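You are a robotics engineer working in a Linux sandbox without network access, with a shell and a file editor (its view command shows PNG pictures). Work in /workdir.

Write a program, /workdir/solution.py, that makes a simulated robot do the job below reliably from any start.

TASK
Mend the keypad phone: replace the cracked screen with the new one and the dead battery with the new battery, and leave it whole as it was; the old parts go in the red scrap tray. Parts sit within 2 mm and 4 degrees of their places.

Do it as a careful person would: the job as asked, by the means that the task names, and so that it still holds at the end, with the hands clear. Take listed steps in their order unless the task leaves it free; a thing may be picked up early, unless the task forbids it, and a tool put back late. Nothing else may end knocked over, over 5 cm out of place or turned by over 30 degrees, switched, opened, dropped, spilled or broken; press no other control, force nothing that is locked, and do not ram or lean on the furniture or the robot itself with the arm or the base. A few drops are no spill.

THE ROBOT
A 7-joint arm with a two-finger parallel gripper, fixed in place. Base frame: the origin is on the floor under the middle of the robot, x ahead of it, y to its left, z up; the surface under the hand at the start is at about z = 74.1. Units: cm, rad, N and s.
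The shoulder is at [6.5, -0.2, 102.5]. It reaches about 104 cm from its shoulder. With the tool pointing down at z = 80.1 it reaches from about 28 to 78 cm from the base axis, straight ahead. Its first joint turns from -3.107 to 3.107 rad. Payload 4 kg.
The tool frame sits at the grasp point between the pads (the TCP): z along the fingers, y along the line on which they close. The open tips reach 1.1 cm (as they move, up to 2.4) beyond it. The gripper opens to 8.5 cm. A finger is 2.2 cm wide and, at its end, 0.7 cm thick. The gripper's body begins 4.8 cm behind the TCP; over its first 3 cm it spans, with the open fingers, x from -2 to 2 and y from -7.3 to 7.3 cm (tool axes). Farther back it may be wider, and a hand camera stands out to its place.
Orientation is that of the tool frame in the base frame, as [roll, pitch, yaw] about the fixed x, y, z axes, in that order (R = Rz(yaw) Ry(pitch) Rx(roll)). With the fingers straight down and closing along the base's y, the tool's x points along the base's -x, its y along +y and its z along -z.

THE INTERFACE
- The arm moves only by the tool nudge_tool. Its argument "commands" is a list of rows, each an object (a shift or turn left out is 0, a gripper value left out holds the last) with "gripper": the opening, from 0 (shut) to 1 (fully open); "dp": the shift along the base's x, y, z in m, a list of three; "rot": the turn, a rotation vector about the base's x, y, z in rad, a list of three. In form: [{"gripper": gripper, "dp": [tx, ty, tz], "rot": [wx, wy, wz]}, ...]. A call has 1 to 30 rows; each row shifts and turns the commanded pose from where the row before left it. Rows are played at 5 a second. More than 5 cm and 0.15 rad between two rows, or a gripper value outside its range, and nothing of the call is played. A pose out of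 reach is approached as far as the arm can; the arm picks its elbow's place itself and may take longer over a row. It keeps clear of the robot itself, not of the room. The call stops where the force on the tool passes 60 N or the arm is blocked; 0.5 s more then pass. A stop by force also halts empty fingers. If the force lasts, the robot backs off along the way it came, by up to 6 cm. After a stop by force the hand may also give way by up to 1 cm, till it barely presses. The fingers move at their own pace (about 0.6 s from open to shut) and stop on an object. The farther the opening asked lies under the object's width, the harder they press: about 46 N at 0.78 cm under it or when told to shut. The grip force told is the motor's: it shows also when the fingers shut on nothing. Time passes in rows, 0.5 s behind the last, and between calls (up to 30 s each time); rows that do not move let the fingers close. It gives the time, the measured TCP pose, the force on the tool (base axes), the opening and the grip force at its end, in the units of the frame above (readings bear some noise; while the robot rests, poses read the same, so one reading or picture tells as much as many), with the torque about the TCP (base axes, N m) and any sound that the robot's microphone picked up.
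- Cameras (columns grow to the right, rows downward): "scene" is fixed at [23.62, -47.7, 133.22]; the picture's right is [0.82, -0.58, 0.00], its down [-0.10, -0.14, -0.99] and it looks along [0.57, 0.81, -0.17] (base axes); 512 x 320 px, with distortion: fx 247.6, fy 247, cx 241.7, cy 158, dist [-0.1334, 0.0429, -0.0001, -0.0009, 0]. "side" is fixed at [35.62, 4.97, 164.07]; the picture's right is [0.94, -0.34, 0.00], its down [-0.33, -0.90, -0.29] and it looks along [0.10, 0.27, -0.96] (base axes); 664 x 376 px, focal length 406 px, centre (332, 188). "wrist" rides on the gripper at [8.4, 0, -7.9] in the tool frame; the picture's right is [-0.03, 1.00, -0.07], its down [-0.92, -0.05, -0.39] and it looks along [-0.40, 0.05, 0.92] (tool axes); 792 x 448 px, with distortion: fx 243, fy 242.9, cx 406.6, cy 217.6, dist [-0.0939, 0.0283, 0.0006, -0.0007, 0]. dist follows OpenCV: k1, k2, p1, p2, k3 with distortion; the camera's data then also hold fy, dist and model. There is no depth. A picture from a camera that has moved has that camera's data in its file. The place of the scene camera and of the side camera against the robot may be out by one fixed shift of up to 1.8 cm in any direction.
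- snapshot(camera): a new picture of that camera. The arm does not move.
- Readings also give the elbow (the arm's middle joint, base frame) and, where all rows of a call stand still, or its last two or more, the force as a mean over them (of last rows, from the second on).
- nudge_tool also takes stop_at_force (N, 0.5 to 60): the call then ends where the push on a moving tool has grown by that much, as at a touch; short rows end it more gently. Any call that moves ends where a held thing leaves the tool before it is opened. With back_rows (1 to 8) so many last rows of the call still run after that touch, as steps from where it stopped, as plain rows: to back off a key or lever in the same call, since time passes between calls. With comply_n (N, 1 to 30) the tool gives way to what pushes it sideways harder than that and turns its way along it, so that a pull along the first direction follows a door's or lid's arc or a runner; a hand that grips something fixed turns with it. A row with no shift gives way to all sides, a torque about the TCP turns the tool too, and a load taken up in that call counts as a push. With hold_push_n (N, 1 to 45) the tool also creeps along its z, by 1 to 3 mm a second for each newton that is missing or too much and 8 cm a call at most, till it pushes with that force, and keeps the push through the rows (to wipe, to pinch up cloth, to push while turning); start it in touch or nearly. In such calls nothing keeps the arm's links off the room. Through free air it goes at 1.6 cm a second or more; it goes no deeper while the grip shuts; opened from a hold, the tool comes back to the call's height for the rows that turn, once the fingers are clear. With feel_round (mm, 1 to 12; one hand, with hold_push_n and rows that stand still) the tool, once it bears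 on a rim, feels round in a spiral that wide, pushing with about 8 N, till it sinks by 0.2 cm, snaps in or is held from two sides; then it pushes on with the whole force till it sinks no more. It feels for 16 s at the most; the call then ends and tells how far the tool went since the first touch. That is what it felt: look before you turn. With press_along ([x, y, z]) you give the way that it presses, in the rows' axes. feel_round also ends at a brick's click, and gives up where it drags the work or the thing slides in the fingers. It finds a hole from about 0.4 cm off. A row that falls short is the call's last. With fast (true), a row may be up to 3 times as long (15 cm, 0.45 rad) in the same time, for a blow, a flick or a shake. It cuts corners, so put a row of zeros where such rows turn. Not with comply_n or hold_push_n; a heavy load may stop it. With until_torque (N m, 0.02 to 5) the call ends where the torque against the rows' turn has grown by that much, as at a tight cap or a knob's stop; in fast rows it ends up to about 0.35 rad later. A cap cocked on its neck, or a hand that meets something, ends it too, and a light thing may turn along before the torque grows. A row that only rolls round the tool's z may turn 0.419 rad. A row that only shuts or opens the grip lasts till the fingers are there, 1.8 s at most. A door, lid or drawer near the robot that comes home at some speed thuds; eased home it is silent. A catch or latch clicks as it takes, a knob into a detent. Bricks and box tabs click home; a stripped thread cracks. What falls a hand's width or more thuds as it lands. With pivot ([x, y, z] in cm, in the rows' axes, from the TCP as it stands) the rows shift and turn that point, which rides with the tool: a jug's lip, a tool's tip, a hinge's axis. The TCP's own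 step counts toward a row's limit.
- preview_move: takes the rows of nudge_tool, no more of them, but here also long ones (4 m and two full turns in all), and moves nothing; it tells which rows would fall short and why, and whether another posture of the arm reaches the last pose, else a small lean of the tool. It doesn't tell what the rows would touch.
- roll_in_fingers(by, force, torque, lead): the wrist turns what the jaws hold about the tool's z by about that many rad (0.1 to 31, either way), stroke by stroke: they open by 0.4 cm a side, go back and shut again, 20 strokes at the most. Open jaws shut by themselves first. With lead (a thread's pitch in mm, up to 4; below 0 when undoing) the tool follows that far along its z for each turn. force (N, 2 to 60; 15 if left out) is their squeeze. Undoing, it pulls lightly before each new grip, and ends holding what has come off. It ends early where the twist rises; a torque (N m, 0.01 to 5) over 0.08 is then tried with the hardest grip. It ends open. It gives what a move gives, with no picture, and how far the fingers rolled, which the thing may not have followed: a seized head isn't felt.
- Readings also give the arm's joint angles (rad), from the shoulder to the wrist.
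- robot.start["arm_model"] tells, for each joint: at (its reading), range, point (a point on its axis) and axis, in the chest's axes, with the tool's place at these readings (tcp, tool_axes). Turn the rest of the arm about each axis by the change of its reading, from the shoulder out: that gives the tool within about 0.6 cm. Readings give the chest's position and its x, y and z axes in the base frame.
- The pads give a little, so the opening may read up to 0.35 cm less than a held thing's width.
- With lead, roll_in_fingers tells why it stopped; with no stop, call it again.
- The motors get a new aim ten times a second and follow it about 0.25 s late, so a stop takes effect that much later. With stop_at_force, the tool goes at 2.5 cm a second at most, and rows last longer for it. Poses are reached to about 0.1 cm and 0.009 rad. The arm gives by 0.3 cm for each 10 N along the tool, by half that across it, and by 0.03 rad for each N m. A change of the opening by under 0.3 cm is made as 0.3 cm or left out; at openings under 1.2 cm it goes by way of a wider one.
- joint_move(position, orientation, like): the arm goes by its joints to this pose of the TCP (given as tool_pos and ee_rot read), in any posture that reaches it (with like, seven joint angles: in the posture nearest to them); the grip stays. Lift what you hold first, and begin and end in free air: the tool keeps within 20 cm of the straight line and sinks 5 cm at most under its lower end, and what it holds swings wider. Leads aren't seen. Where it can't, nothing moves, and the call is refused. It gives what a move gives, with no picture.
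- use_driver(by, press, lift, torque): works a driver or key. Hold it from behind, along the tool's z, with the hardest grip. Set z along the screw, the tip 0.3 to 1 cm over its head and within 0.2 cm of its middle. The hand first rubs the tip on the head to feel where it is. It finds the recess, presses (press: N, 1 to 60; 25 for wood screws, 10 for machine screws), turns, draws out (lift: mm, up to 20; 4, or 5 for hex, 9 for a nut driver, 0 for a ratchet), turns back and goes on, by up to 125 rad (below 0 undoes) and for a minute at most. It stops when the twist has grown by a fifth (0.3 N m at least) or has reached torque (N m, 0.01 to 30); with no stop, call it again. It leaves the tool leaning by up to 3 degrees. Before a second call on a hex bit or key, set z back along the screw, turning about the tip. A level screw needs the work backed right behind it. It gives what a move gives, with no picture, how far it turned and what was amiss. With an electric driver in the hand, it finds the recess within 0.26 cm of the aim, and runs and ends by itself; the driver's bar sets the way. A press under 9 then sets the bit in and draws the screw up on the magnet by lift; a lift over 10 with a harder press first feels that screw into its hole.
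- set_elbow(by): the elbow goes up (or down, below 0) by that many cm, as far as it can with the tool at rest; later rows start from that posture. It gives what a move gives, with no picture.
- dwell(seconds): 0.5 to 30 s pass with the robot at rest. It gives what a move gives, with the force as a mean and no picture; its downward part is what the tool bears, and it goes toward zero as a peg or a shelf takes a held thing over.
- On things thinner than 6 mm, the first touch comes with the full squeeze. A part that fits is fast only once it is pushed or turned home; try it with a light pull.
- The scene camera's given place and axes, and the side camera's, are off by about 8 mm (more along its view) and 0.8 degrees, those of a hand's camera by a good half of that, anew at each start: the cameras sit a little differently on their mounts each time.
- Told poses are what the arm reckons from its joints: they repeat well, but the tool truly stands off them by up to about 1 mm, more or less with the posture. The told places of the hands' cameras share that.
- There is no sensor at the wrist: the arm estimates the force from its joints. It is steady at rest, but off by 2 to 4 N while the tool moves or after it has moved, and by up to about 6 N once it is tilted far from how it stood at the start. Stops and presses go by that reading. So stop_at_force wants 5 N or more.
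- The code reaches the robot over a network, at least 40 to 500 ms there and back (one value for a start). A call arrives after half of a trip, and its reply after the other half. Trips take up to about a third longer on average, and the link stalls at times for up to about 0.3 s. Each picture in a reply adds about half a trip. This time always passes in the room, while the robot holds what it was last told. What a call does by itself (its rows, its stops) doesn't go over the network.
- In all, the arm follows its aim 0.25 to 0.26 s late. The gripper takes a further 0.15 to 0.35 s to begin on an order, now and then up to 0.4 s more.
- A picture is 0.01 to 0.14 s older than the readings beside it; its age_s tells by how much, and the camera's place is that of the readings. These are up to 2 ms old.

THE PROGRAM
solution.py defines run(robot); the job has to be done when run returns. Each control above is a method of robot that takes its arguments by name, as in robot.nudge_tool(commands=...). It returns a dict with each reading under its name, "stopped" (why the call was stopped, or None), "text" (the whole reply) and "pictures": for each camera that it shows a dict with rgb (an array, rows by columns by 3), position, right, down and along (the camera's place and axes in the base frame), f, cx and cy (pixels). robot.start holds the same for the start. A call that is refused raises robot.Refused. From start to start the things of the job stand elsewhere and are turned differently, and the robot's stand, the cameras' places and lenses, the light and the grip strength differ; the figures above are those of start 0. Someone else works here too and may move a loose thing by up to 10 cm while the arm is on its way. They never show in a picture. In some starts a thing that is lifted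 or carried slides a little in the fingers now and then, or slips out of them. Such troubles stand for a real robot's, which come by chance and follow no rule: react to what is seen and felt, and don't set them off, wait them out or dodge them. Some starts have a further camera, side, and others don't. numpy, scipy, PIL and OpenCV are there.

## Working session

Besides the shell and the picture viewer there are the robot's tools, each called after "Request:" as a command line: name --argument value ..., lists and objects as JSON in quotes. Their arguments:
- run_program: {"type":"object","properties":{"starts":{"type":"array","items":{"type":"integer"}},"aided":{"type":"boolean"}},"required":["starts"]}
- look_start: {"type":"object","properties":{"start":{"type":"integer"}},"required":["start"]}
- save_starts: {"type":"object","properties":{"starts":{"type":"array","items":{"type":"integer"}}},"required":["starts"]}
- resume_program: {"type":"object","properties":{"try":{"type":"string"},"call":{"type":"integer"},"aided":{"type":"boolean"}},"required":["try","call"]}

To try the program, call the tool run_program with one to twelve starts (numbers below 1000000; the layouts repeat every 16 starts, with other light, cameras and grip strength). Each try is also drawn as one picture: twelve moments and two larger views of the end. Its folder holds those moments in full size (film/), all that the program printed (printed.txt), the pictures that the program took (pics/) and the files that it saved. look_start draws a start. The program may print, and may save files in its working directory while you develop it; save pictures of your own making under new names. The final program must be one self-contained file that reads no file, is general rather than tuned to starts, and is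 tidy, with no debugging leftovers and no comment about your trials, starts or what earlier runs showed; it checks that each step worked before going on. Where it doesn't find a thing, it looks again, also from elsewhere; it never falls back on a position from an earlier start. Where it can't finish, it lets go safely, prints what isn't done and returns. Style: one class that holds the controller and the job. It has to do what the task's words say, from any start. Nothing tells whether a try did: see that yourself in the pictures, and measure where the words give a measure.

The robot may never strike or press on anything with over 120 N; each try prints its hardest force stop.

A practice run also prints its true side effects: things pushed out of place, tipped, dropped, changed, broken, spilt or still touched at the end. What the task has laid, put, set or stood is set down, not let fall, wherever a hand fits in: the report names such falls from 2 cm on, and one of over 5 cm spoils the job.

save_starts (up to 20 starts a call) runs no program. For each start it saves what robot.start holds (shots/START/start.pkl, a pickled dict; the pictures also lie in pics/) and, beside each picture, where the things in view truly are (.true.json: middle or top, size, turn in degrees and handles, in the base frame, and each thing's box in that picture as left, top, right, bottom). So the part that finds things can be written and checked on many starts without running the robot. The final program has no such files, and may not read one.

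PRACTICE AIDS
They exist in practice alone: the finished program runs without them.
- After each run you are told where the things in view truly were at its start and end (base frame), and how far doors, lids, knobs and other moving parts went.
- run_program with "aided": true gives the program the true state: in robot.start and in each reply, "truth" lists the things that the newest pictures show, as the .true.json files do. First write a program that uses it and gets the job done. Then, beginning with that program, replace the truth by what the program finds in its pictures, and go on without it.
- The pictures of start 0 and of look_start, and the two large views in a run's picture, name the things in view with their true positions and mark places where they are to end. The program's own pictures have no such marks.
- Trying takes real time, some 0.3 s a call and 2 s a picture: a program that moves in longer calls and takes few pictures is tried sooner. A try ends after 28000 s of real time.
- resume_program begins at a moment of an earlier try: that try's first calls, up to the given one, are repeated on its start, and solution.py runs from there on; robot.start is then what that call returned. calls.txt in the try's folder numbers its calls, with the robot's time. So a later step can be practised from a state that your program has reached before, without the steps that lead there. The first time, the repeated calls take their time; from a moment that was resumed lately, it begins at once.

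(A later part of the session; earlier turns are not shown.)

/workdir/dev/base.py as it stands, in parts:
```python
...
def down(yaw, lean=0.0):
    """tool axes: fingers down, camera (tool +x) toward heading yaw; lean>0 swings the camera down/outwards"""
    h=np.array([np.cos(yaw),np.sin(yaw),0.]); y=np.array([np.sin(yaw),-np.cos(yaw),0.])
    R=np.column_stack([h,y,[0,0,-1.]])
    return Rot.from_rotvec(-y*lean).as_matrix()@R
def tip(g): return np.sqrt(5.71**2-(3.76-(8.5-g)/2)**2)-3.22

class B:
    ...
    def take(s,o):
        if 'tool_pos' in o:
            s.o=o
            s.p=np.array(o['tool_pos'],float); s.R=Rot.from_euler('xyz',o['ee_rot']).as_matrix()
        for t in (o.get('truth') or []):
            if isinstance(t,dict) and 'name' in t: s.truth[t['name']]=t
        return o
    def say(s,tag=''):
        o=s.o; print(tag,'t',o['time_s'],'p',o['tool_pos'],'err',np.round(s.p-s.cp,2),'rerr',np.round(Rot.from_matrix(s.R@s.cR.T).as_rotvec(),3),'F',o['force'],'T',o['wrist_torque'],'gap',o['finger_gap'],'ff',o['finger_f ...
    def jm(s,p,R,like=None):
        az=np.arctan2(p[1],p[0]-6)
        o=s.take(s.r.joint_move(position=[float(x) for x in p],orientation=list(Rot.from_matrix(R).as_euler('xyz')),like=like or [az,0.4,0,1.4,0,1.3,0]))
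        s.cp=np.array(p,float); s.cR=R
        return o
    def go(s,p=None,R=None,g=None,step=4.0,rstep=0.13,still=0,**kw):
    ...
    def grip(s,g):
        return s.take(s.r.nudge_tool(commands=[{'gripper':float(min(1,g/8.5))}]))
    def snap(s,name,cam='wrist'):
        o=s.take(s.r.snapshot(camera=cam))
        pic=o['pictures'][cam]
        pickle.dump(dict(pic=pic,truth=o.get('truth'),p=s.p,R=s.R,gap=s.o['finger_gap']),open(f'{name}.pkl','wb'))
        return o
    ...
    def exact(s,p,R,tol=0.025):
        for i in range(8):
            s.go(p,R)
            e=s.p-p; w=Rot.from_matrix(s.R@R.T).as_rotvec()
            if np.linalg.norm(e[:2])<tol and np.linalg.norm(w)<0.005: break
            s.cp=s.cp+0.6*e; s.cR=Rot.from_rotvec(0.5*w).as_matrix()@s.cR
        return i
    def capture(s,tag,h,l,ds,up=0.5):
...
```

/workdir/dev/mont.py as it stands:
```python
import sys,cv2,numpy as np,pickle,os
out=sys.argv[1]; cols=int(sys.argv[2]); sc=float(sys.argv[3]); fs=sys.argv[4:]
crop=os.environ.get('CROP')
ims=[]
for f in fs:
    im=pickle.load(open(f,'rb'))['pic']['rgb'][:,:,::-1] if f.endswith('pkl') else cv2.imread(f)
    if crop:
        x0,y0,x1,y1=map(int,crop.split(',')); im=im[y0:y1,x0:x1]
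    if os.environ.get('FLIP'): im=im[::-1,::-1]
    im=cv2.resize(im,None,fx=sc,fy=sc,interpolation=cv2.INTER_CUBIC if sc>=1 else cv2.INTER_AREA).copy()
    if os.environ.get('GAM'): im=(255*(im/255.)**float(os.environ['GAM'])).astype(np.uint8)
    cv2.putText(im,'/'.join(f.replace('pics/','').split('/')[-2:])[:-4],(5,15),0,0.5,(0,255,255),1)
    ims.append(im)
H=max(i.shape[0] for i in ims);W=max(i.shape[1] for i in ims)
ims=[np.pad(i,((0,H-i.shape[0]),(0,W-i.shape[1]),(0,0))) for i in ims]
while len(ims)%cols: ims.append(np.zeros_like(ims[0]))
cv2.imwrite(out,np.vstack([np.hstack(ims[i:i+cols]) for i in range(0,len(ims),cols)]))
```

View /workdir/tmp/b.png

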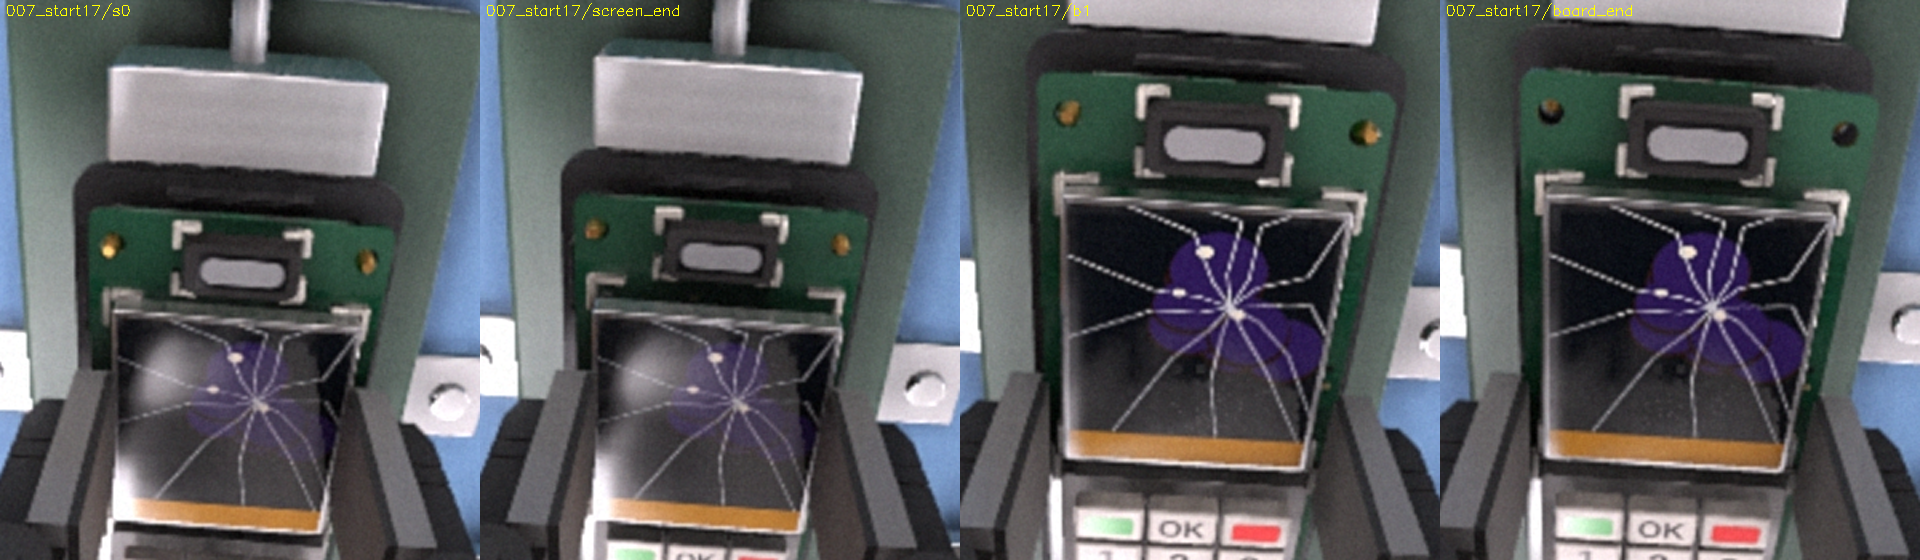

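```bash
cd /workdir; cat dev/base.py > solution.py; cat >> solution.py <<'EOF'
def run(robot):
    b=B(robot)
    c=b.truth['front cover']; C=np.array(c['centre']); yaw=np.radians(c['yaw']+90)
    h=np.array([np.cos(yaw),np.sin(yaw),0]); l=np.array([-h[1],h[0],0])
    R=down(yaw); W=c['size'][0]; zf=c['foot_top_z'][0]
    b.jm(C+Z*25-h*8,R); b.say()
    b.go(C+Z*8,R,g=W+1.2); 
    b.exact(np.array([C[0],C[1],zf+0.4+tip(W)+2]),R); b.go(b.cp-2*Z,step=1); b.say('down')
    b.grip(W-0.8); b.say('grip');  b.snap('a1')
    b.capture('cover',h,l,[(0,0),(0.05,0),(-.05,0),(.1,0),(-.1,0),(0,.1),(0,-.1),(0,.16),(.16,0),(-.16,0)],up=2.2)
    b.say()
    for i in range(10):
        b.go(b.cp-Z*0.12); b.say('press')
    b.snap('a2')
    b.go(b.cp+Z*1.3,step=0.3); b.say()
    for i in range(2):
        b.go(b.cp+Z*0.12); b.say('pull')
    b.go(b.cp-Z*0.24); b.grip(W+1.2); b.go(b.cp+Z*5)
    for i,g in enumerate([8.5,6,4,2,0]):
        b.grip(g); b.say(); b.snap('g%d'%i)
    print(robot.preview_move(commands=[{'dp':list(h*0.25)}])['text'])
    print(robot.preview_move(commands=[{'dp':list(h*0.05)}]))
EOF
```

```text
(no output)
```

Request:
run_program --starts '[21]' --aided true

```text
start 21: the program ran to its end; ended at 151 s after 96 calls; force stops 0; side effects: none; picture: runs/008_start21/film.png
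truly, at the start (base frame, cm): new battery middle [62.3, 20.6, 75.3], turned -35.0 degrees; new screen middle [55.8, 25.0, 74.3], turned -34.0 degrees; keypad middle [42.7, 39.7, 79.0], turned -45.0 degrees; front cover middle [44.8, 41.7, 78.4], turned -45.0 degrees; cracked screen middle [46.5, 43.5, 78.8], turned -45.0 degrees; scrap tray top [27.8, 54.6, 74.5], turned -61.0 degrees; red scrap tray middle [27.8, 54.6, 75.4], turned -61.0 degrees
truly, at the end (base frame, cm): new battery middle [62.3, 20.6, 75.3], turned -35.0 degrees; new screen middle [55.8, 25.0, 74.3], turned -34.0 degrees; keypad middle [42.7, 39.7, 79.0], turned -45.0 degrees; front cover middle [44.8, 41.7, 78.5], turned -45.0 degrees; cracked screen middle [46.4, 43.4, 78.8], turned -45.0 degrees; scrap tray top [27.8, 54.6, 74.5], turned -61.0 degrees; red scrap tray middle [27.8, 54.6, 75.4], turned -61.0 degrees; leaflet middle [59.0, 62.5, 86.9], turned -49.0 degrees; parts rest middle [36.5, 63.8, 74.6], turned -43.0 degrees; spares rest middle [62.6, 25.0, 74.6], turned -60.0 degrees
.5 stop None 
pull t 140.2 p [44.77, 41.71, 80.06] err [0.   0.   0.02] rerr [-0.003  0.003  0.   ] F [0.5, 0.2, 0.6] T [-0.04, 0.06, 0.0] gap 6.02 ff 69.5 stop None pop
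 t 144.4 p [44.72, 41.71, 84.86] err [-0.05  0.    0.06] rerr [0. 0. 0.] F [-1.0, -1.0, 1.0] T [0.12, -0.13, 0.01] gap 8.48 ff 0.0 stop None 
 t 145.9 p [44.72, 41.71, 84.86] err [-0.05  0.    0.06] rerr [0. 0. 0.] F [-0.8, -0.9, 0.9] T [0.11, -0.1, 0.0] gap 5.95 ff 0.2 stop None 
 t 147.4 p [44.72, 41.7, 84.86] err [-0.05 -0.01  0.06] rerr [0. 0. 0.] F [-1.0, -0.9, 0.8] T [0.1, -0.12, 0.01] gap 3.97 ff 0.1 stop None 
 t 148.8 p [44.72, 41.7, 84.86] err [-0.05 -0.01  0.06] rerr [0. 0. 0.] F [-0.8, -1.0, 0.9] T [0.12, -0.1, 0.02] gap 1.98 ff 0.0 stop None 
 t 150.3 p [44.72, 41.7, 84.86] err [-0.05 -0.01  0.06] rerr [0. 0. 0.] F [-0.9, -0.9, 0.9] T [0.09, -0.11, 0.01] gap 0.0 ff 71.1 stop None 
would fall short: row 1 (row 1: joint 4 at its end (1 is at the shoulder); short by 9.5 cm and 0.0 rad; no clear posture reaches the last pose from here; it does with the tool turned by [0.367, -0.367, 0.0] rad about the base axes)
{'stopped': None, 'text': 'every row is in reach', 'every row is in reach': '', 'truth': [{'name': 'new battery', 'centre': [62.3, 20.6, 75.3], 'size': [3.9, 5.8, 0.9], 'yaw': -35.0, 'tilt': 14, 'foot_top_z': [74.0, 76.6]}, {'name': 'new screen', 'centre': [55.8, 25.0, 74.3], 'size': [4.3, 4.9, 0.5], 'yaw': -34.0, 'tilt': 0, 'foot_top_z': [74.1, 74.6]}, {'name': 'keypad', 'centre': [42.7, 39.7, 79.0], 'size': [4.5, 5.1, 1.0], 'yaw': -45.0, 'tilt': 0, 'foot_top_z': [78.6, 79.5]}, {'name': 'front cover', 'centre': [44.8, 41.7, 78.5], 'size': [6.0, 13.8, 1.9], 'yaw': -45.0, 'tilt': 0, 'foot_top_z': [77.6, 79.5]}, {'name': 'cracked screen', 'centre': [46.4, 43.4, 78.8], 'size': [4.3, 4.9, 0.5], 'yaw': -45.0, 'tilt': 0, 'foot_top_z': [78.6, 79.1]}, {'name': 'scrap tray', 'top': [27.8, 54.6, 74.5], 'size': [14.7, 11.2], 'yaw': -61.0}, {'name': 'red scrap tray',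 'centre': [27.8, 54.6, 75.4], 'size': [15.4, 11.9, 2.7], 'yaw': -61.0, 'tilt': 0, 'foot_top_z': [74.1, 76.7]}, {'name': 'leaflet', 'centre': [59.0, 62.5, 86.9], 'size': [40.6, 18.6, 25.7], 'yaw': -49.0, 'tilt': 0, 'foot_top_z': [74.1, 99.7]}, {'name': 'parts rest', 'centre': [36.5, 63.8, 74.6], 'size': [20.5, 4.1, 1.1], 'yaw': -43.0, 'tilt': 0, 'foot_top_z': [74.1, 75.1]}, {'name': 'spares rest', 'centre': [62.6, 25.0, 74.6], 'size': [13.4, 3.5, 1.0], 'yaw': -60.0, 'tilt': 0, 'foot_top_z': [74.1, 75.0]}], 'pictures': {}}
```

```bash
cd /workdir; R=runs/008_start21; head -36 $R/printed.txt | cut -c1-220| sed 's/ T \[[^]]*\]//; s/ stop None//'; CROP=200,100,600,448 python3 dev/mont.py tmp/b.png 3 1.6 $R/{a1,a2,g0,g2,g3,g4}.pkl
```

```text
 t 5.4 p [39.15, 36.02, 103.43] err [ 0.01 -0.02  0.03] rerr [ 0.001 -0.002 -0.002] F [0.4, 0.7, 0.1] gap 8.51 ff 0.0 
down t 9.1 p [44.82, 41.71, 79.75] err [ 0.02  0.01 -0.06] rerr [ 0.001 -0.002 -0.   ] F [0.0, 0.2, 0.8] gap 7.2 ff 0.0 
grip t 10.6 p [44.77, 41.71, 79.8] err [-0.03  0.01 -0.01] rerr [ 0.003 -0.    -0.   ] F [0.1, -0.3, 1.3] gap 6.02 ff 69.9 
cover (0, 0) 2 before -0.02 0.01 after 0.03 0.01 z -0.01 F -1.9 0.6 5.4 [0. 0. 0.] 6.02 snap
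cover (0.05, 0) 7 before 0.08 -0.04 after 0.02 0.01 z 0.00 F -3.1 -0.0 6.3 [0. 0. 0.] 6.02 snap
cover (-0.05, 0) 0 before -0.07 -0.00 after -0.00 0.01 z 0.02 F 1.8 -1.6 4.3 [0. 0. 0.] 6.02 snap
cover (0.1, 0) 0 before 0.10 -0.01 after 0.01 0.00 z 0.01 F -2.5 -0.5 5.3 [0. 0. 0.] 6.02 snap
cover (-0.1, 0) 4 before -0.11 0.02 after 0.04 0.01 z 0.01 F -3.9 1.1 9.6 [0. 0. 0.] 6.02 snap
cover (0, 0.1) 2 before 0.01 0.08 after -0.01 -0.01 z 0.01 F -2.3 -1.3 4.6 [ 0.001 -0.001 -0.   ] 6.02 snap
cover (0, -0.1) 1 before -0.01 -0.08 after 0.02 -0.01 z 0.02 F -0.3 1.0 -0.1 [0. 0. 0.] 6.02 snap
cover (0, 0.16) 7 before 0.03 0.10 after 0.04 -0.01 z 0.02 F -4.3 -2.8 6.3 [-0.004  0.004 -0.002] 6.02 snap
cover (0.16, 0) 0 before 0.17 0.00 after 0.01 -0.03 z 0.00 F -3.1 -2.3 5.2 [-0.002  0.002  0.001] 6.02 snap
cover (-0.16, 0) 0 before -0.17 0.01 after -0.00 0.03 z 0.40 F -1.6 -2.0 10.1 [ 0.005 -0.005 -0.   ] 6.02 
final [-0.01  0.01  0.1 ]
 t 128.0 p [44.76, 41.72, 79.9] err [-0.01  0.01  0.2 ] rerr [0. 0. 0.] F [-0.7, -0.7, 3.6] gap 6.02 ff 69.9 
press t 128.8 p [44.78, 41.74, 79.81] err [0.01 0.03 0.23] rerr [0. 0. 0.] F [1.3, 0.2, -0.7] gap 6.02 ff 69.9 snap
press t 129.7 p [44.78, 41.74, 79.81] err [0.01 0.03 0.35] rerr [-0.003  0.003  0.   ] F [-5.4, -6.2, 12.6] gap 6.02 ff 69.5 
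press t 130.5 p [44.78, 41.74, 79.8] err [0.01 0.03 0.46] rerr [-0.003  0.003  0.   ] F [-2.2, -3.1, 13.5] gap 6.02 ff 70.5 
press t 131.4 p [44.78, 41.74, 79.8] err [0.01 0.03 0.58] rerr [-0.001  0.001 -0.   ] F [0.5, 1.9, 9.7] gap 6.02 ff 70.0 
press t 132.2 p [44.78, 41.74, 79.8] err [0.01 0.03 0.7 ] rerr [0. 0. 0.] F [1.5, 0.9, 7.7] gap 6.02 ff 69.7 
press t 133.1 p [44.78, 41.74, 79.8] err [0.01 0.03 0.82] rerr [-0.001  0.001 -0.   ] F [-1.1, -1.8, 8.5] gap 6.02 ff 70.3 
press t 133.9 p [44.78, 41.74, 79.79] err [0.01 0.03 0.93] rerr [-0.001  0.001 -0.   ] F [-6.0, -7.5, 18.2] gap 6.02 ff 70.3 
press t 134.8 p [44.78, 41.74, 79.79] err [0.01 0.03 1.05] rerr [-0.003  0.003  0.001] F [-8.3, -9.5, 22.7] gap 6.02 ff 70.3 
press t 135.6 p [44.78, 41.74, 79.78] err [0.01 0.03 1.16] rerr [-0.001  0.001  0.001] F [-4.1, -5.1, 21.5] gap 6.02 ff 70.2 
press t 136.5 p [44.78, 41.74, 79.78] err [0.01 0.03 1.28] rerr [-0.001  0.001 -0.   ] F [-4.2, -5.1, 22.6] gap 6.02 ff 69.8 
 t 138.4 p [44.79, 41.75, 79.78] err [ 0.02  0.04 -0.02] rerr [-0.004  0.004 -0.   ] F [-2.1, -0.9, 6.1] gap 6.02 ff 70.1 
pull t 139.3 p [44.79, 41.75, 79.78] err [ 0.02  0.04 -0.14] rerr [-0.005  0.005 -0.   ] F [-2.5, -2.9, 3.2] gap 6.02 ff 70.5 
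pull t 140.2 p [44.77, 41.71, 80.06] err [0.   0.   0.02] rerr [-0.003  0.003  0.   ] F [0.5, 0.2, 0.6] gap 6.02 ff 69.5 pop
 t 144.4 p [44.72, 41.71, 84.86] err [-0.05  0.    0.06] rerr [0. 0. 0.] F [-1.0, -1.0, 1.0] gap 8.48 ff 0.0 
 t 145.9 p [44.72, 41.71, 84.86] err [-0.05  0.    0.06] rerr [0. 0. 0.] F [-0.8, -0.9, 0.9] gap 5.95 ff 0.2 
 t 147.4 p [44.72, 41.7, 84.86] err [-0.05 -0.01  0.06] rerr [0. 0. 0.] F [-1.0, -0.9, 0.8] gap 3.97 ff 0.1 
 t 148.8 p [44.72, 41.7, 84.86] err [-0.05 -0.01  0.06] rerr [0. 0. 0.] F [-0.8, -1.0, 0.9] gap 1.98 ff 0.0 
 t 150.3 p [44.72, 41.7, 84.86] err [-0.05 -0.01  0.06] rerr [0. 0. 0.] F [-0.9, -0.9, 0.9] gap 0.0 ff 71.1 
would fall short: row 1 (row 1: joint 4 at its end (1 is at the shoulder); short by 9.5 cm and 0.0 rad; no clear posture reaches the last pose from here; it does with the tool turned by [0.367, -0.367, 0.0] rad about the
{'stopped': None, 'text': 'every row is in reach', 'every row is in reach': '', 'truth': [{'name': 'new battery', 'centre': [62.3, 20.6, 75.3], 'size': [3.9, 5.8, 0.9], 'yaw': -35.0, 'tilt': 14, 'foot_top_z': [74.0, 76.6
```

View /workdir/tmp/b.png

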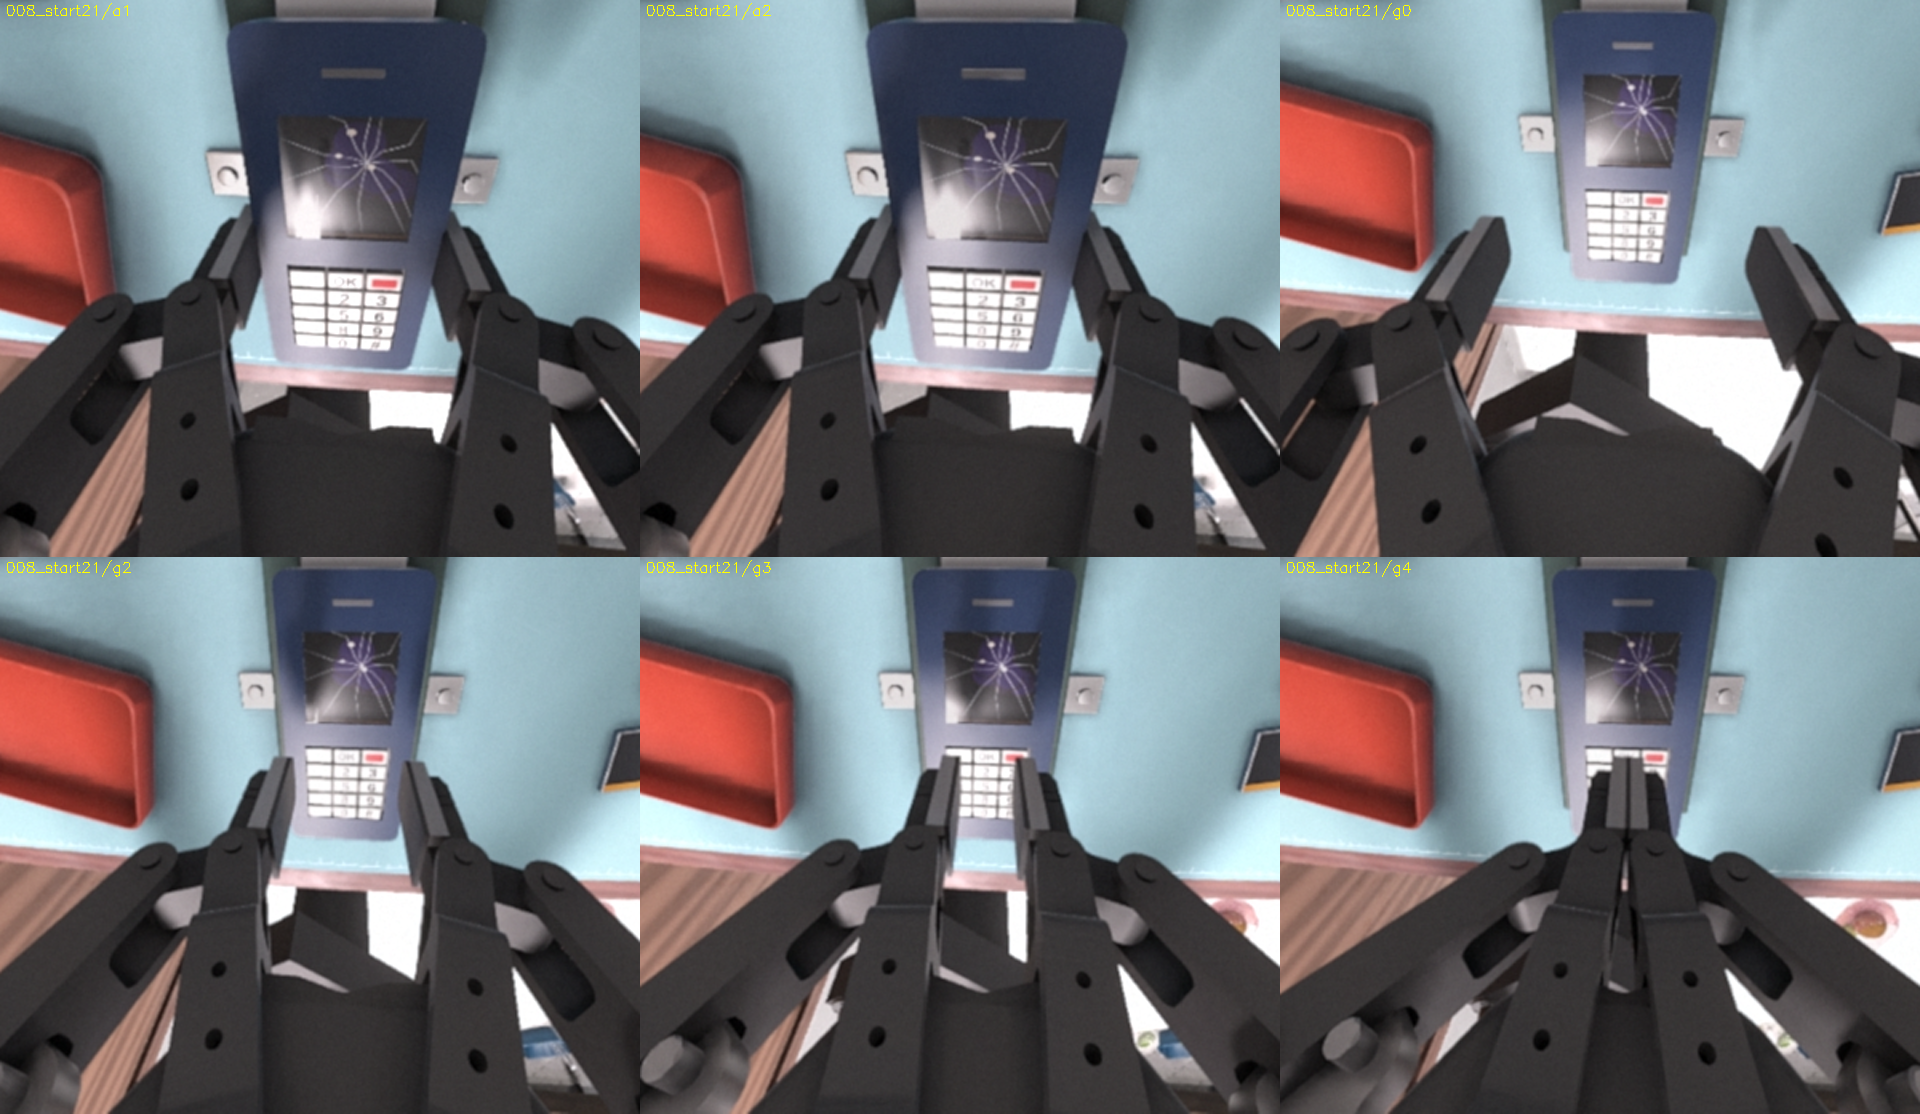

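```bash
cd /workdir; cat > dev/geo.py <<'EOF'
import numpy as np, cv2, pickle
from scipy.spatial.transform import Rotation as Rot
from types import SimpleNamespace as NS
def pose(p=(0,0,0),R=None):
    T=np.eye(4); T[:3,3]=p
    if R is not None: T[:3,:3]=R
    return T
def turn(w): return cv2.Rodrigues(np.array(w,float))[0]
def step(v): return pose(v[:3],turn(v[3:6]))
def app(T,P): return np.asarray(P)@T[:3,:3].T+T[:3,3]
inv=np.linalg.inv
def load(f):
    d=pickle.load(open(f,'rb')); p=d['pic']
    R=np.column_stack([p['right'],p['down'],p['along']]); u,_,vt=np.linalg.svd(R)
    return NS(rgb=p['rgb'].astype(np.float32),cam=pose(p['position'],u@vt),f=np.array([p['f'],p.get('fy',p['f'])]),c=np.array([p['cx'],p['cy']]),dist=np.array(p.get('dist',np.zeros(5))),tool=pose(d['p'],d['R']),truth=d['truth'])
def proj(v,P,D=np.eye(4)):
    Q=app(inv(v.cam@D),P); z=np.maximum(Q[...,2],1e-3); x=Q[...,0]/z; y=Q[...,1]/z
    k1,k2,p1,p2,k3=v.dist; r=x*x+y*y; g=1+r*(k1+r*(k2+r*k3))
    return np.stack([x*g+2*p1*x*y+p2*(r+2*x*x),y*g+p1*(r+2*y*y)+2*p2*x*y],-1)*v.f+v.c
def rect(v,T,z,xr,yr,ppc,D=np.eye(4)):
    X,Y=np.meshgrid(np.arange(xr[0],xr[1],1/ppc),np.arange(yr[1],yr[0],-1/ppc))
    uv=proj(v,app(T,np.stack([X,Y,0*X+z],-1)),D).astype(np.float32)
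    return cv2.remap(v.rgb,uv[...,0],uv[...,1],cv2.INTER_CUBIC)
def grid(im,xr,yr,ppc,gam=0.7):
    im=np.ascontiguousarray((255*(np.clip(im,0,255)/255)**gam).astype(np.uint8)[:,:,::-1])
    for x in range(int(np.ceil(xr[0])),int(xr[1])+1):
        u=int(round((x-xr[0])*ppc)); cv2.putText(im,str(x),(u-5,12),0,0.45,(0,255,255))
        for y in range(int(np.ceil(yr[0])),int(yr[1])+1):
            w=int(round((yr[1]-y)*ppc)); cv2.drawMarker(im,(u,w),(255,0,255),0,7)
    for y in range(int(np.ceil(yr[0])),int(yr[1])+1): cv2.putText(im,str(y),(0,int(round((yr[1]-y)*ppc))+4),0,0.45,(0,255,255))
    return im
EOF
cat > dev/ba.py <<'EOF'
# feature based hand-eye for the study pictures
import sys; sys.path.insert(0,'dev')
from geo import *
from scipy.optimize import least_squares
T=pose([53.6,49.2,77.55],turn([0,0,np.radians(41)]))
sets=[('005','c',1.8,(-5.2,0)),('005','d',1.85,(-5,-0.3)),('005','d',1.45,(0,4.6)),('006','f',0.8,(-3.4,2))]
D=np.eye(4); ppc=40
for it in range(3):
  obs=[];pts=[]
  for run,tag,z,xr in sets:
    vs=[load(f'runs/{run}_start17/{tag}{i}.pkl') for i in [0,1,2,3,4,6,7,8,9]]
    XR=(xr[0]-1.6,xr[1]+1.6);YR=(-3.6,3.6)
    ims=[rect(v,T,z,XR,YR,ppc,D).mean(2) for v in vs]
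    ims=[i-cv2.GaussianBlur(i,(0,0),8) for i in ims]
    ref=ims[5]; m=64
    sh=[np.array(cv2.minMaxLoc(cv2.matchTemplate(i,ref[m:-m,m:-m],cv2.TM_CCOEFF_NORMED))[3])-m for i in ims]
    cs=cv2.goodFeaturesToTrack(ref[m+22:-m-22,m+22:-m-22],14,0.1,20,blockSize=9)[:,0].astype(int)+m+22
    for u,w in cs:
        k=len(pts); pts.append(app(T,[XR[0]+u/ppc,YR[1]-w/ppc,z]))
        for v,i,s in zip(vs,ims,sh):
            a,b=u+s[0],w+s[1]
            r=cv2.matchTemplate(i[b-20:b+21,a-20:a+21],ref[w-14:w+15,u-14:u+15],cv2.TM_CCOEFF_NORMED)
            _,mx,_,(x,y)=cv2.minMaxLoc(r)
            if mx<0.8 or min(x,y)<1 or max(x,y)>11: continue
            dx=(r[y,x-1]-r[y,x+1])/2/(r[y,x-1]-2*mx+r[y,x+1]); dy=(r[y-1,x]-r[y+1,x])/2/(r[y-1,x]-2*mx+r[y+1,x])
            obs.append((k,v,proj(v,app(T,[XR[0]+(a+x-6+dx)/ppc,YR[1]-(b+y-6+dy)/ppc,z]),D)))
  pts=np.array(pts); vs=list({id(o[1]):o[1] for o in obs}.values())
  G=[(v,[o[0] for o in obs if o[1] is v],np.array([o[2] for o in obs if o[1] is v])) for v in vs]
  def res(x):
    P=pts+x[6:].reshape(-1,3); return np.concatenate([(proj(v,P[k],step(x[:6]))-uv).ravel() for v,k,uv in G]+[x[6:]*0.01])
  r=least_squares(res,np.zeros(6+pts.size),loss='soft_l1'); D=step(r.x[:6]); print(np.round(r.x[:6],4),len(obs),np.std(r.fun[:2*len(obs)]))
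  P=pts+r.x[6:].reshape(-1,3)
for v,k,uv in G: e=proj(v,P[k],D)-uv; print(len(k),np.round(e.mean(0),2),np.round(e.std(0),2),end=' | ')
print(np.round(app(inv(T),P)[:,2],2)); np.save('tmp/D17.npy',D)
EOF
python3 dev/ba.py
cat > dev/r1.py <<'EOF'
import sys; sys.path.insert(0,'dev')
from geo import *
D=np.load('tmp/D17.npy'); T=pose([53.6,49.2,77.55],turn([0,0,np.radians(41)]))
xr=(-9.5,10.5);yr=(-4,4);ppc=90
for o,L in [('a',[('005_start17/c6',1.75),('005_start17/d6',1.45)]),('b',[('006_start17/e6',1.0),('006_start17/g6',0.0)])]:
    cv2.imwrite(f'tmp/{o}.png',np.vstack([grid(rect(load(f'runs/{f}.pkl'),T,z,xr,yr,ppc,D),xr,yr,ppc) for f,z in L]))
EOF
python3 dev/r1.py
```

```text
[-5.17e-01 -2.70e-02  7.61e-02 -7.30e-03  2.70e-03 -3.00e-04] 400 0.4970446832350014
[-5.086e-01 -2.430e-02  7.930e-02 -7.100e-03  2.100e-03 -1.000e-04] 414 0.5038323008883009
[-5.137e-01 -2.540e-02  8.150e-02 -7.100e-03  2.500e-03 -2.000e-04] 415 0.4925752956128398
14 [-0.13  0.59] [0.09 0.14] | 14 [-0.18 -0.16] [0.11 0.17] | 14 [-0.07 -0.12] [0.1  0.12] | 14 [-0.39 -0.05] [0.14 0.15] | 14 [0.61 0.65] [0.08 0.05] | 14 [ 0.22 -0.14] [0.12 0.14] | 14 [0.61 0.19] [0.05 0.06] | 14 [0.18 0.2 ] [0.09 0.19] | 11 [-0.11 -0.05] [0.07 0.2 ] | 14 [-0.82 -1.11] [0.09 0.16] | 14 [-0.59 -0.21] [0.08 0.13] | 14 [-0.45 -0.4 ] [0.09 0.14] | 10 [0.89 0.47] [0.15 0.19] | 14 [-0.34 -0.34] [0.15 0.16] | 14 [-0.16  0.68] [0.09 0.08] | 14 [-0.14  0.38] [0.12 0.21] | 14 [0.11 0.23] [0.08 0.07] | 14 [ 0.85 -0.35] [0.1  0.17] | 11 [-0.82 -1.1 ] [0.23 0.44] | 12 [-0.56 -0.45] [0.81 0.46] | 11 [0.82 0.15] [0.3  0.22] | 12 [-0.03 -0.05] [0.23 0.22] | 12 [-0.34  0.59] [0.19 0.55] | 8 [0.17 0.16] [0.46 0.26] | 11 [ 0.08 -0.02] [0.29 0.26] | 12 [ 0.89 -0.08] [0.46 0.3 ] | 3 [-0.24 -0.36] [0.44 0.71] | 11 [-0.38  0.41] [0.15 0.17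] | 12 [ 0.05 -0.12] [0.13 0.21] | 9 [0.01 0.33] [0.15 0.1 ] | 9 [ 0.21 -0.26] [0.09 0.08] | 6 [0.26 0.23] [0.17 0.08] | 9 [-0.15 -0.31] [0.14 0.21] | 8 [ 0.48 -0.06] [0.23 0.18] | 7 [0.03 0.13] [0.1  0.08] | 7 [ 0.31 -0.07] [0.1  0.07] | [1.87 1.87 1.87 1.88 1.87 1.87 1.87 1.87 1.83 1.87 1.83 1.84 1.84 1.84
 1.89 1.89 1.9  1.89 1.86 1.9  1.89 1.89 1.9  1.89 1.86 1.86 1.86 1.9
 1.46 1.46 1.46 1.45 1.46 1.45 1.47 1.45 1.46 1.46 1.45 1.45 0.81 0.8
 0.83 0.8  0.8  0.82 0.82 0.82 0.8  0.8  0.88 0.8 ]
```

View /workdir/tmp/a.png

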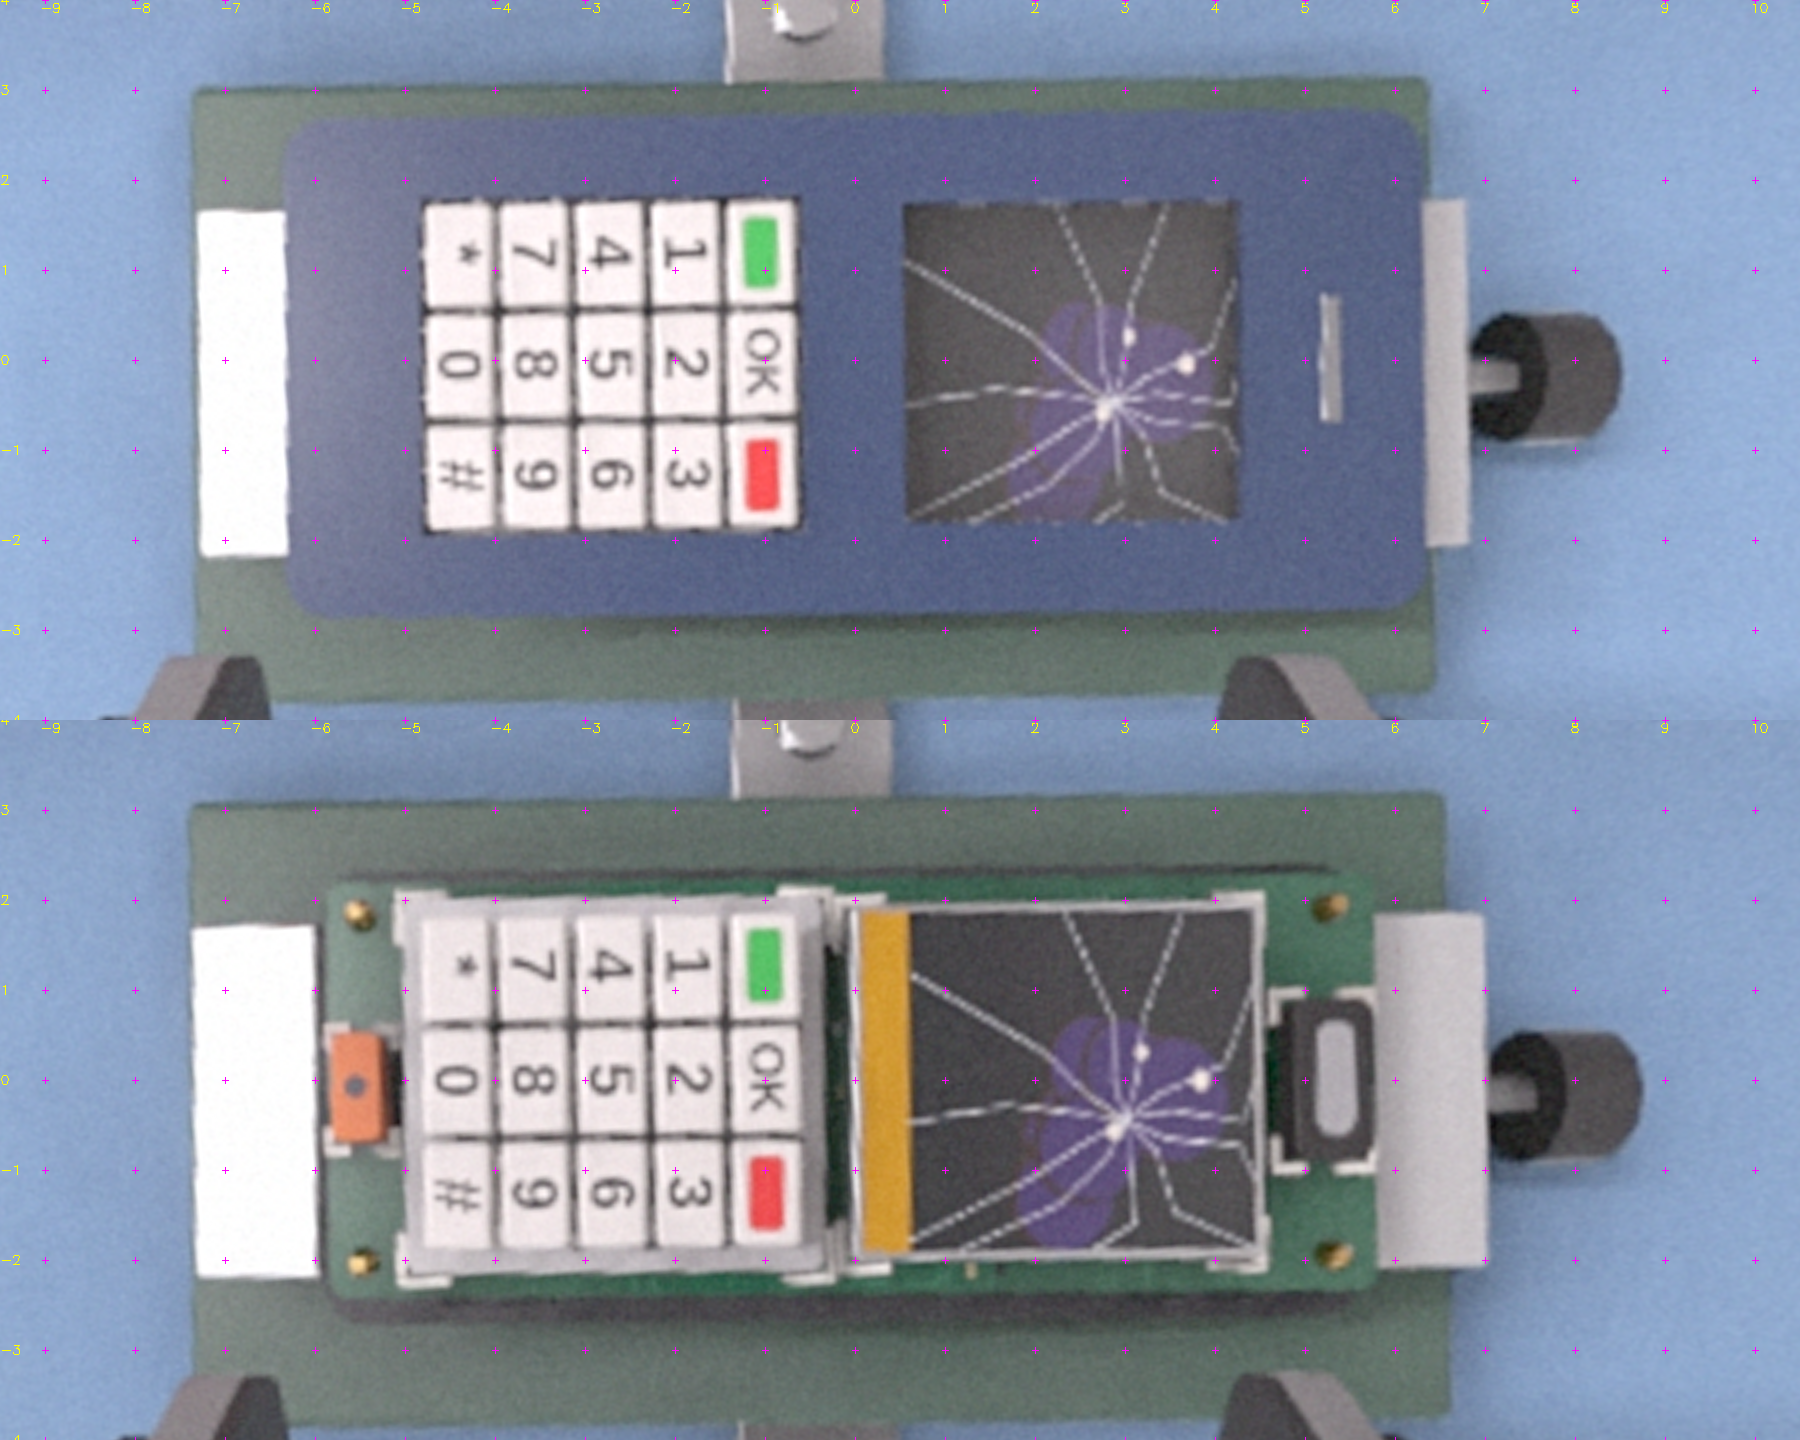

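View /workdir/tmp/b.png

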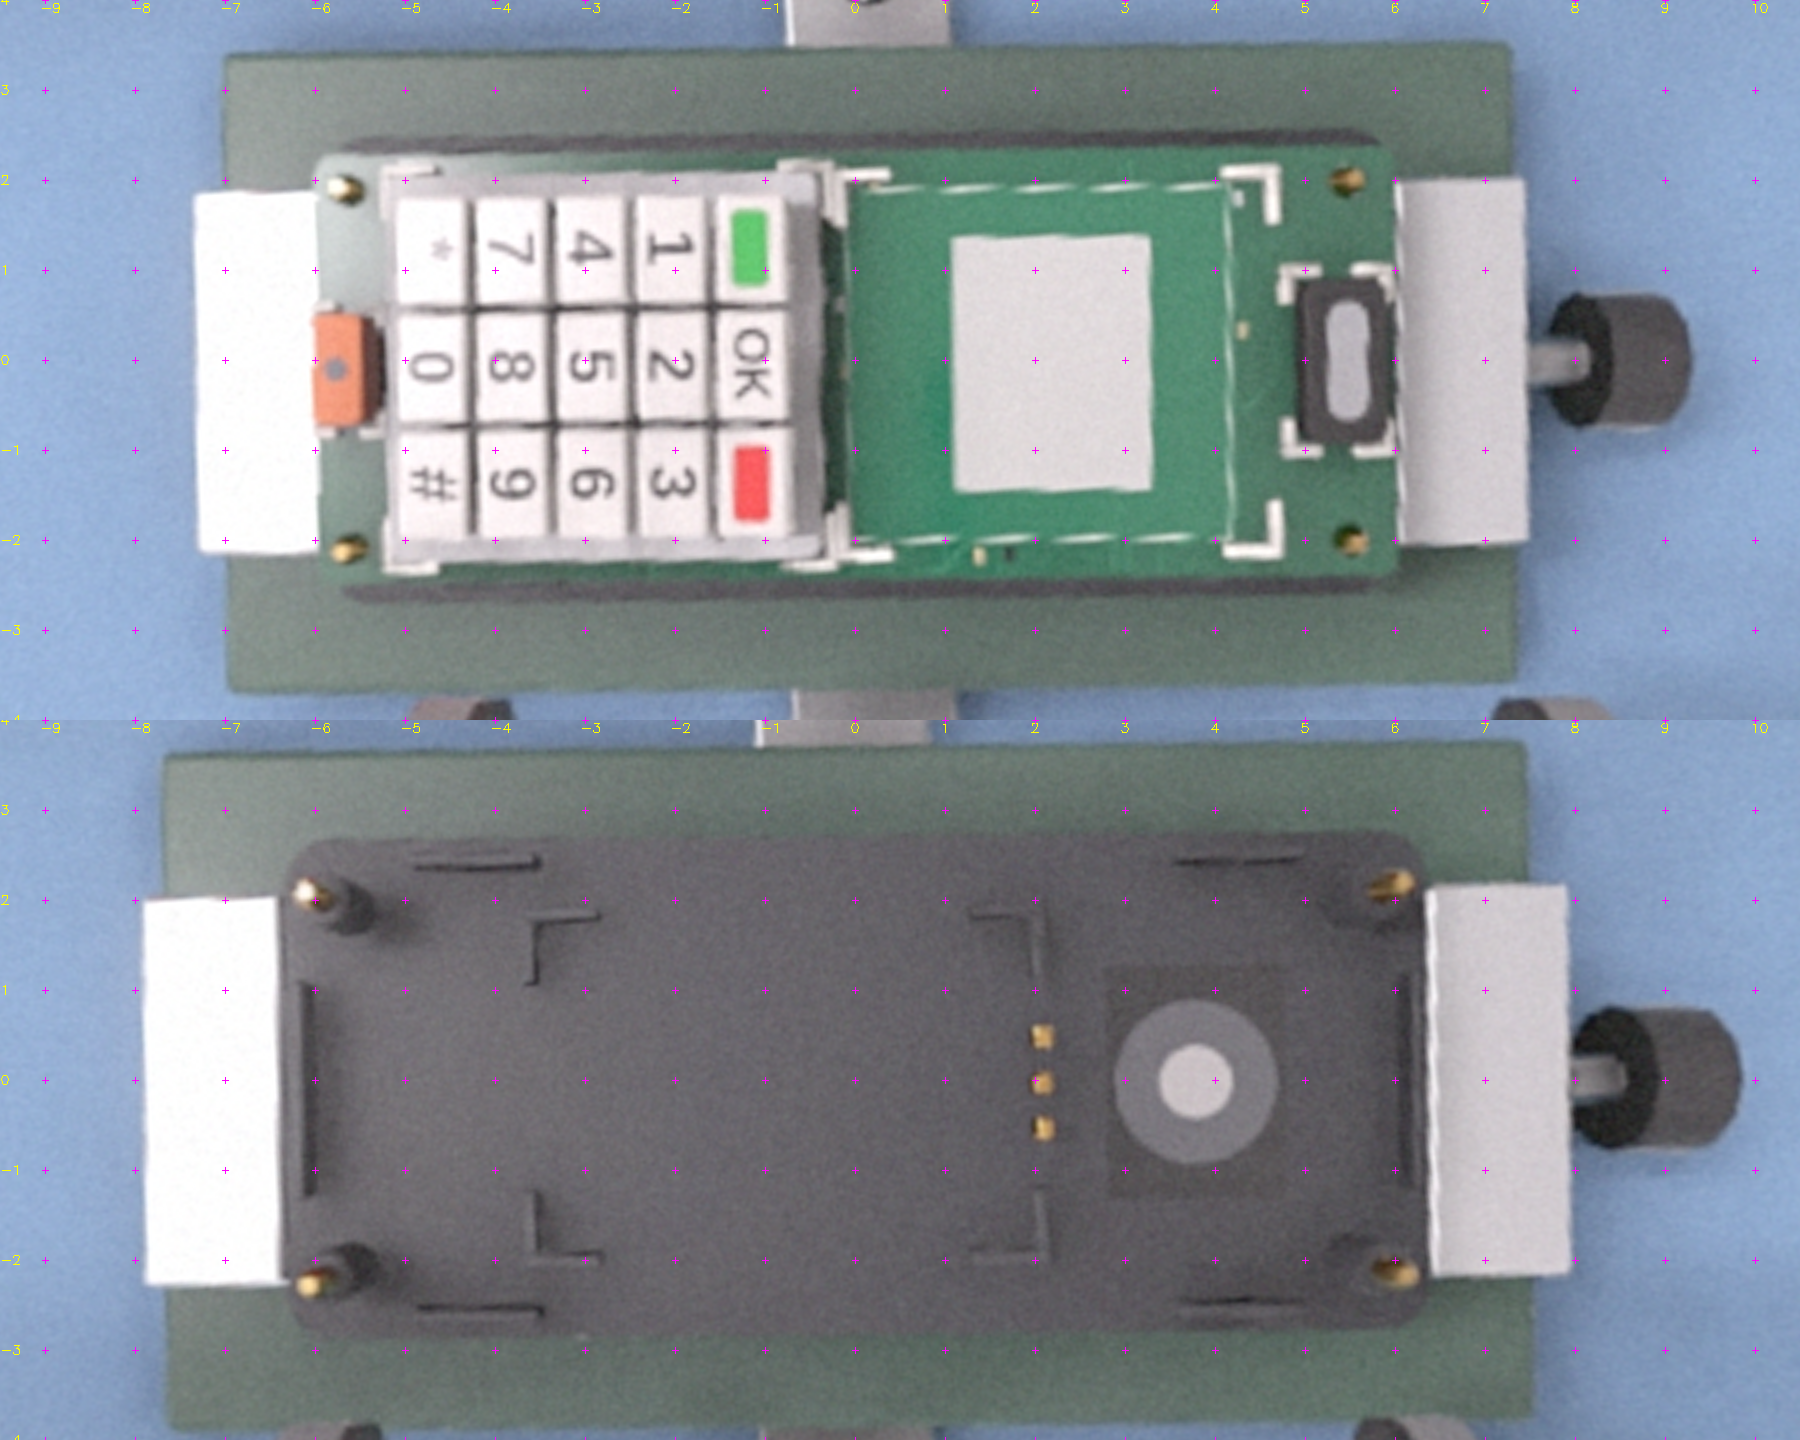

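```bash
cd /workdir; cat dev/base.py > solution.py; cat >> solution.py <<'EOF'
def run(robot):
    b=B(robot)
    c=b.truth['front cover']; C=np.array(c['centre']); yaw=np.radians(c['yaw']+90)
    h=np.array([np.cos(yaw),np.sin(yaw),0]); l=np.array([-h[1],h[0],0])
    R=down(yaw); W=c['size'][0]; zf=c['foot_top_z'][0]; z0=zf-3.4; s=c['size'][1]/12.7
    b.jm(C+Z*25-h*8,R); b.say()
    def look(P,name,dy=0,lean=-0.41,dist=12):
        Rv=down(yaw+dy,lean); a=Rv@np.array([-0.4,0,0.92]); Q=P-a*dist-Rv@np.array([8,0,-7.9]); Q[2]=max(Q[2],P[2]+3); b.go(Q,Rv,g=8.5,still=1); b.snap(name)
    look(C,'o0',dist=38)
    look(np.array(b.truth['new battery']['centre']),'nb'); look(np.array(b.truth['new screen']['centre']),'ns')
    Q=C-l*11-h*4; Q[2]=z0
    b.go(Q+Z*8,R,g=4)
    for lean,roll in [(0,0),(-.1,0),(-.2,0),(-.35,0),(-.6,0),(-.9,0),(.15,0),(0,.15),(0,.3),(0,-.3)]:
        Rl=down(yaw,lean)@Rot.from_rotvec([roll,0,0]).as_matrix()
        P=Q-Rl[:,2]*tip(4); ex=1.1*abs(np.sin(lean))+2.7*abs(np.sin(roll))
        b.go(P+Z*(ex+0.6),Rl); b.go(P+Z*(ex*0.6-0.25),step=0.15); print(lean,roll,'tip centre height %.2f box %.2f'%((b.p+b.R[:,2]*tip(4))[2]-z0,ex),b.o['force'])
        b.go(b.cp+Z*1.5)
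    b.go(Q+Z*12,R)
    b.go(C+Z*8,R,g=W+1.2); 
    b.go(np.array([C[0],C[1],zf+0.3+tip(W)]),step=1); b.grip(W-0.8); b.go(b.cp+Z*1.5,step=0.3); b.go(b.cp+Z*2); b.say('up')
    K=C+l*12-h*4; b.go([K[0],K[1],b.cp[2]]); b.go([K[0],K[1],z0+0.8+tip(W)]); b.go(b.cp-Z*0.65,step=0.2); b.say('set'); b.grip(W+1); b.go(b.cp+Z*8)
    W=4.78*s
    b.go(C+Z*8,R,g=W+1); b.go([C[0],C[1],zf+0.8*s-0.1+tip(W)],step=1); b.grip(W-0.6); b.say('board'); b.go(b.cp+Z*1.5,step=0.3)
    b.go([Q[0],Q[1],b.cp[2]],step=2); b.go(Q+Z*(0.6+tip(W)),step=1); b.go(b.cp-Z*0.65,step=0.2); b.say('set')
    for sq in [0.3,0.6,2]:
        b.grip(W+0.8); b.go(Q+Z*(0.6+tip(W))); b.go(Q+Z*(tip(W)-0.1),step=0.2); b.say('touch'); b.grip(W-sq); b.say('pinch'); b.go(b.cp+Z*0.7,step=0.2); b.say('lift')
        for k in [1,-1,1,-1]: b.go(b.cp+h*3*k)
        b.take(robot.dwell(seconds=10)); b.say('held'); b.snap('p%d'%(sq*10)); print(b.truth['main board'])
        b.go(Q+Z*(tip(W)-0.1),step=0.2)
    b.grip(W+0.8); b.go(b.cp+Z*9); look(Q,'bd',dist=14); b.go(b.cp+Z*6); look(C,'db')
EOF
```

```text
(no output)
```

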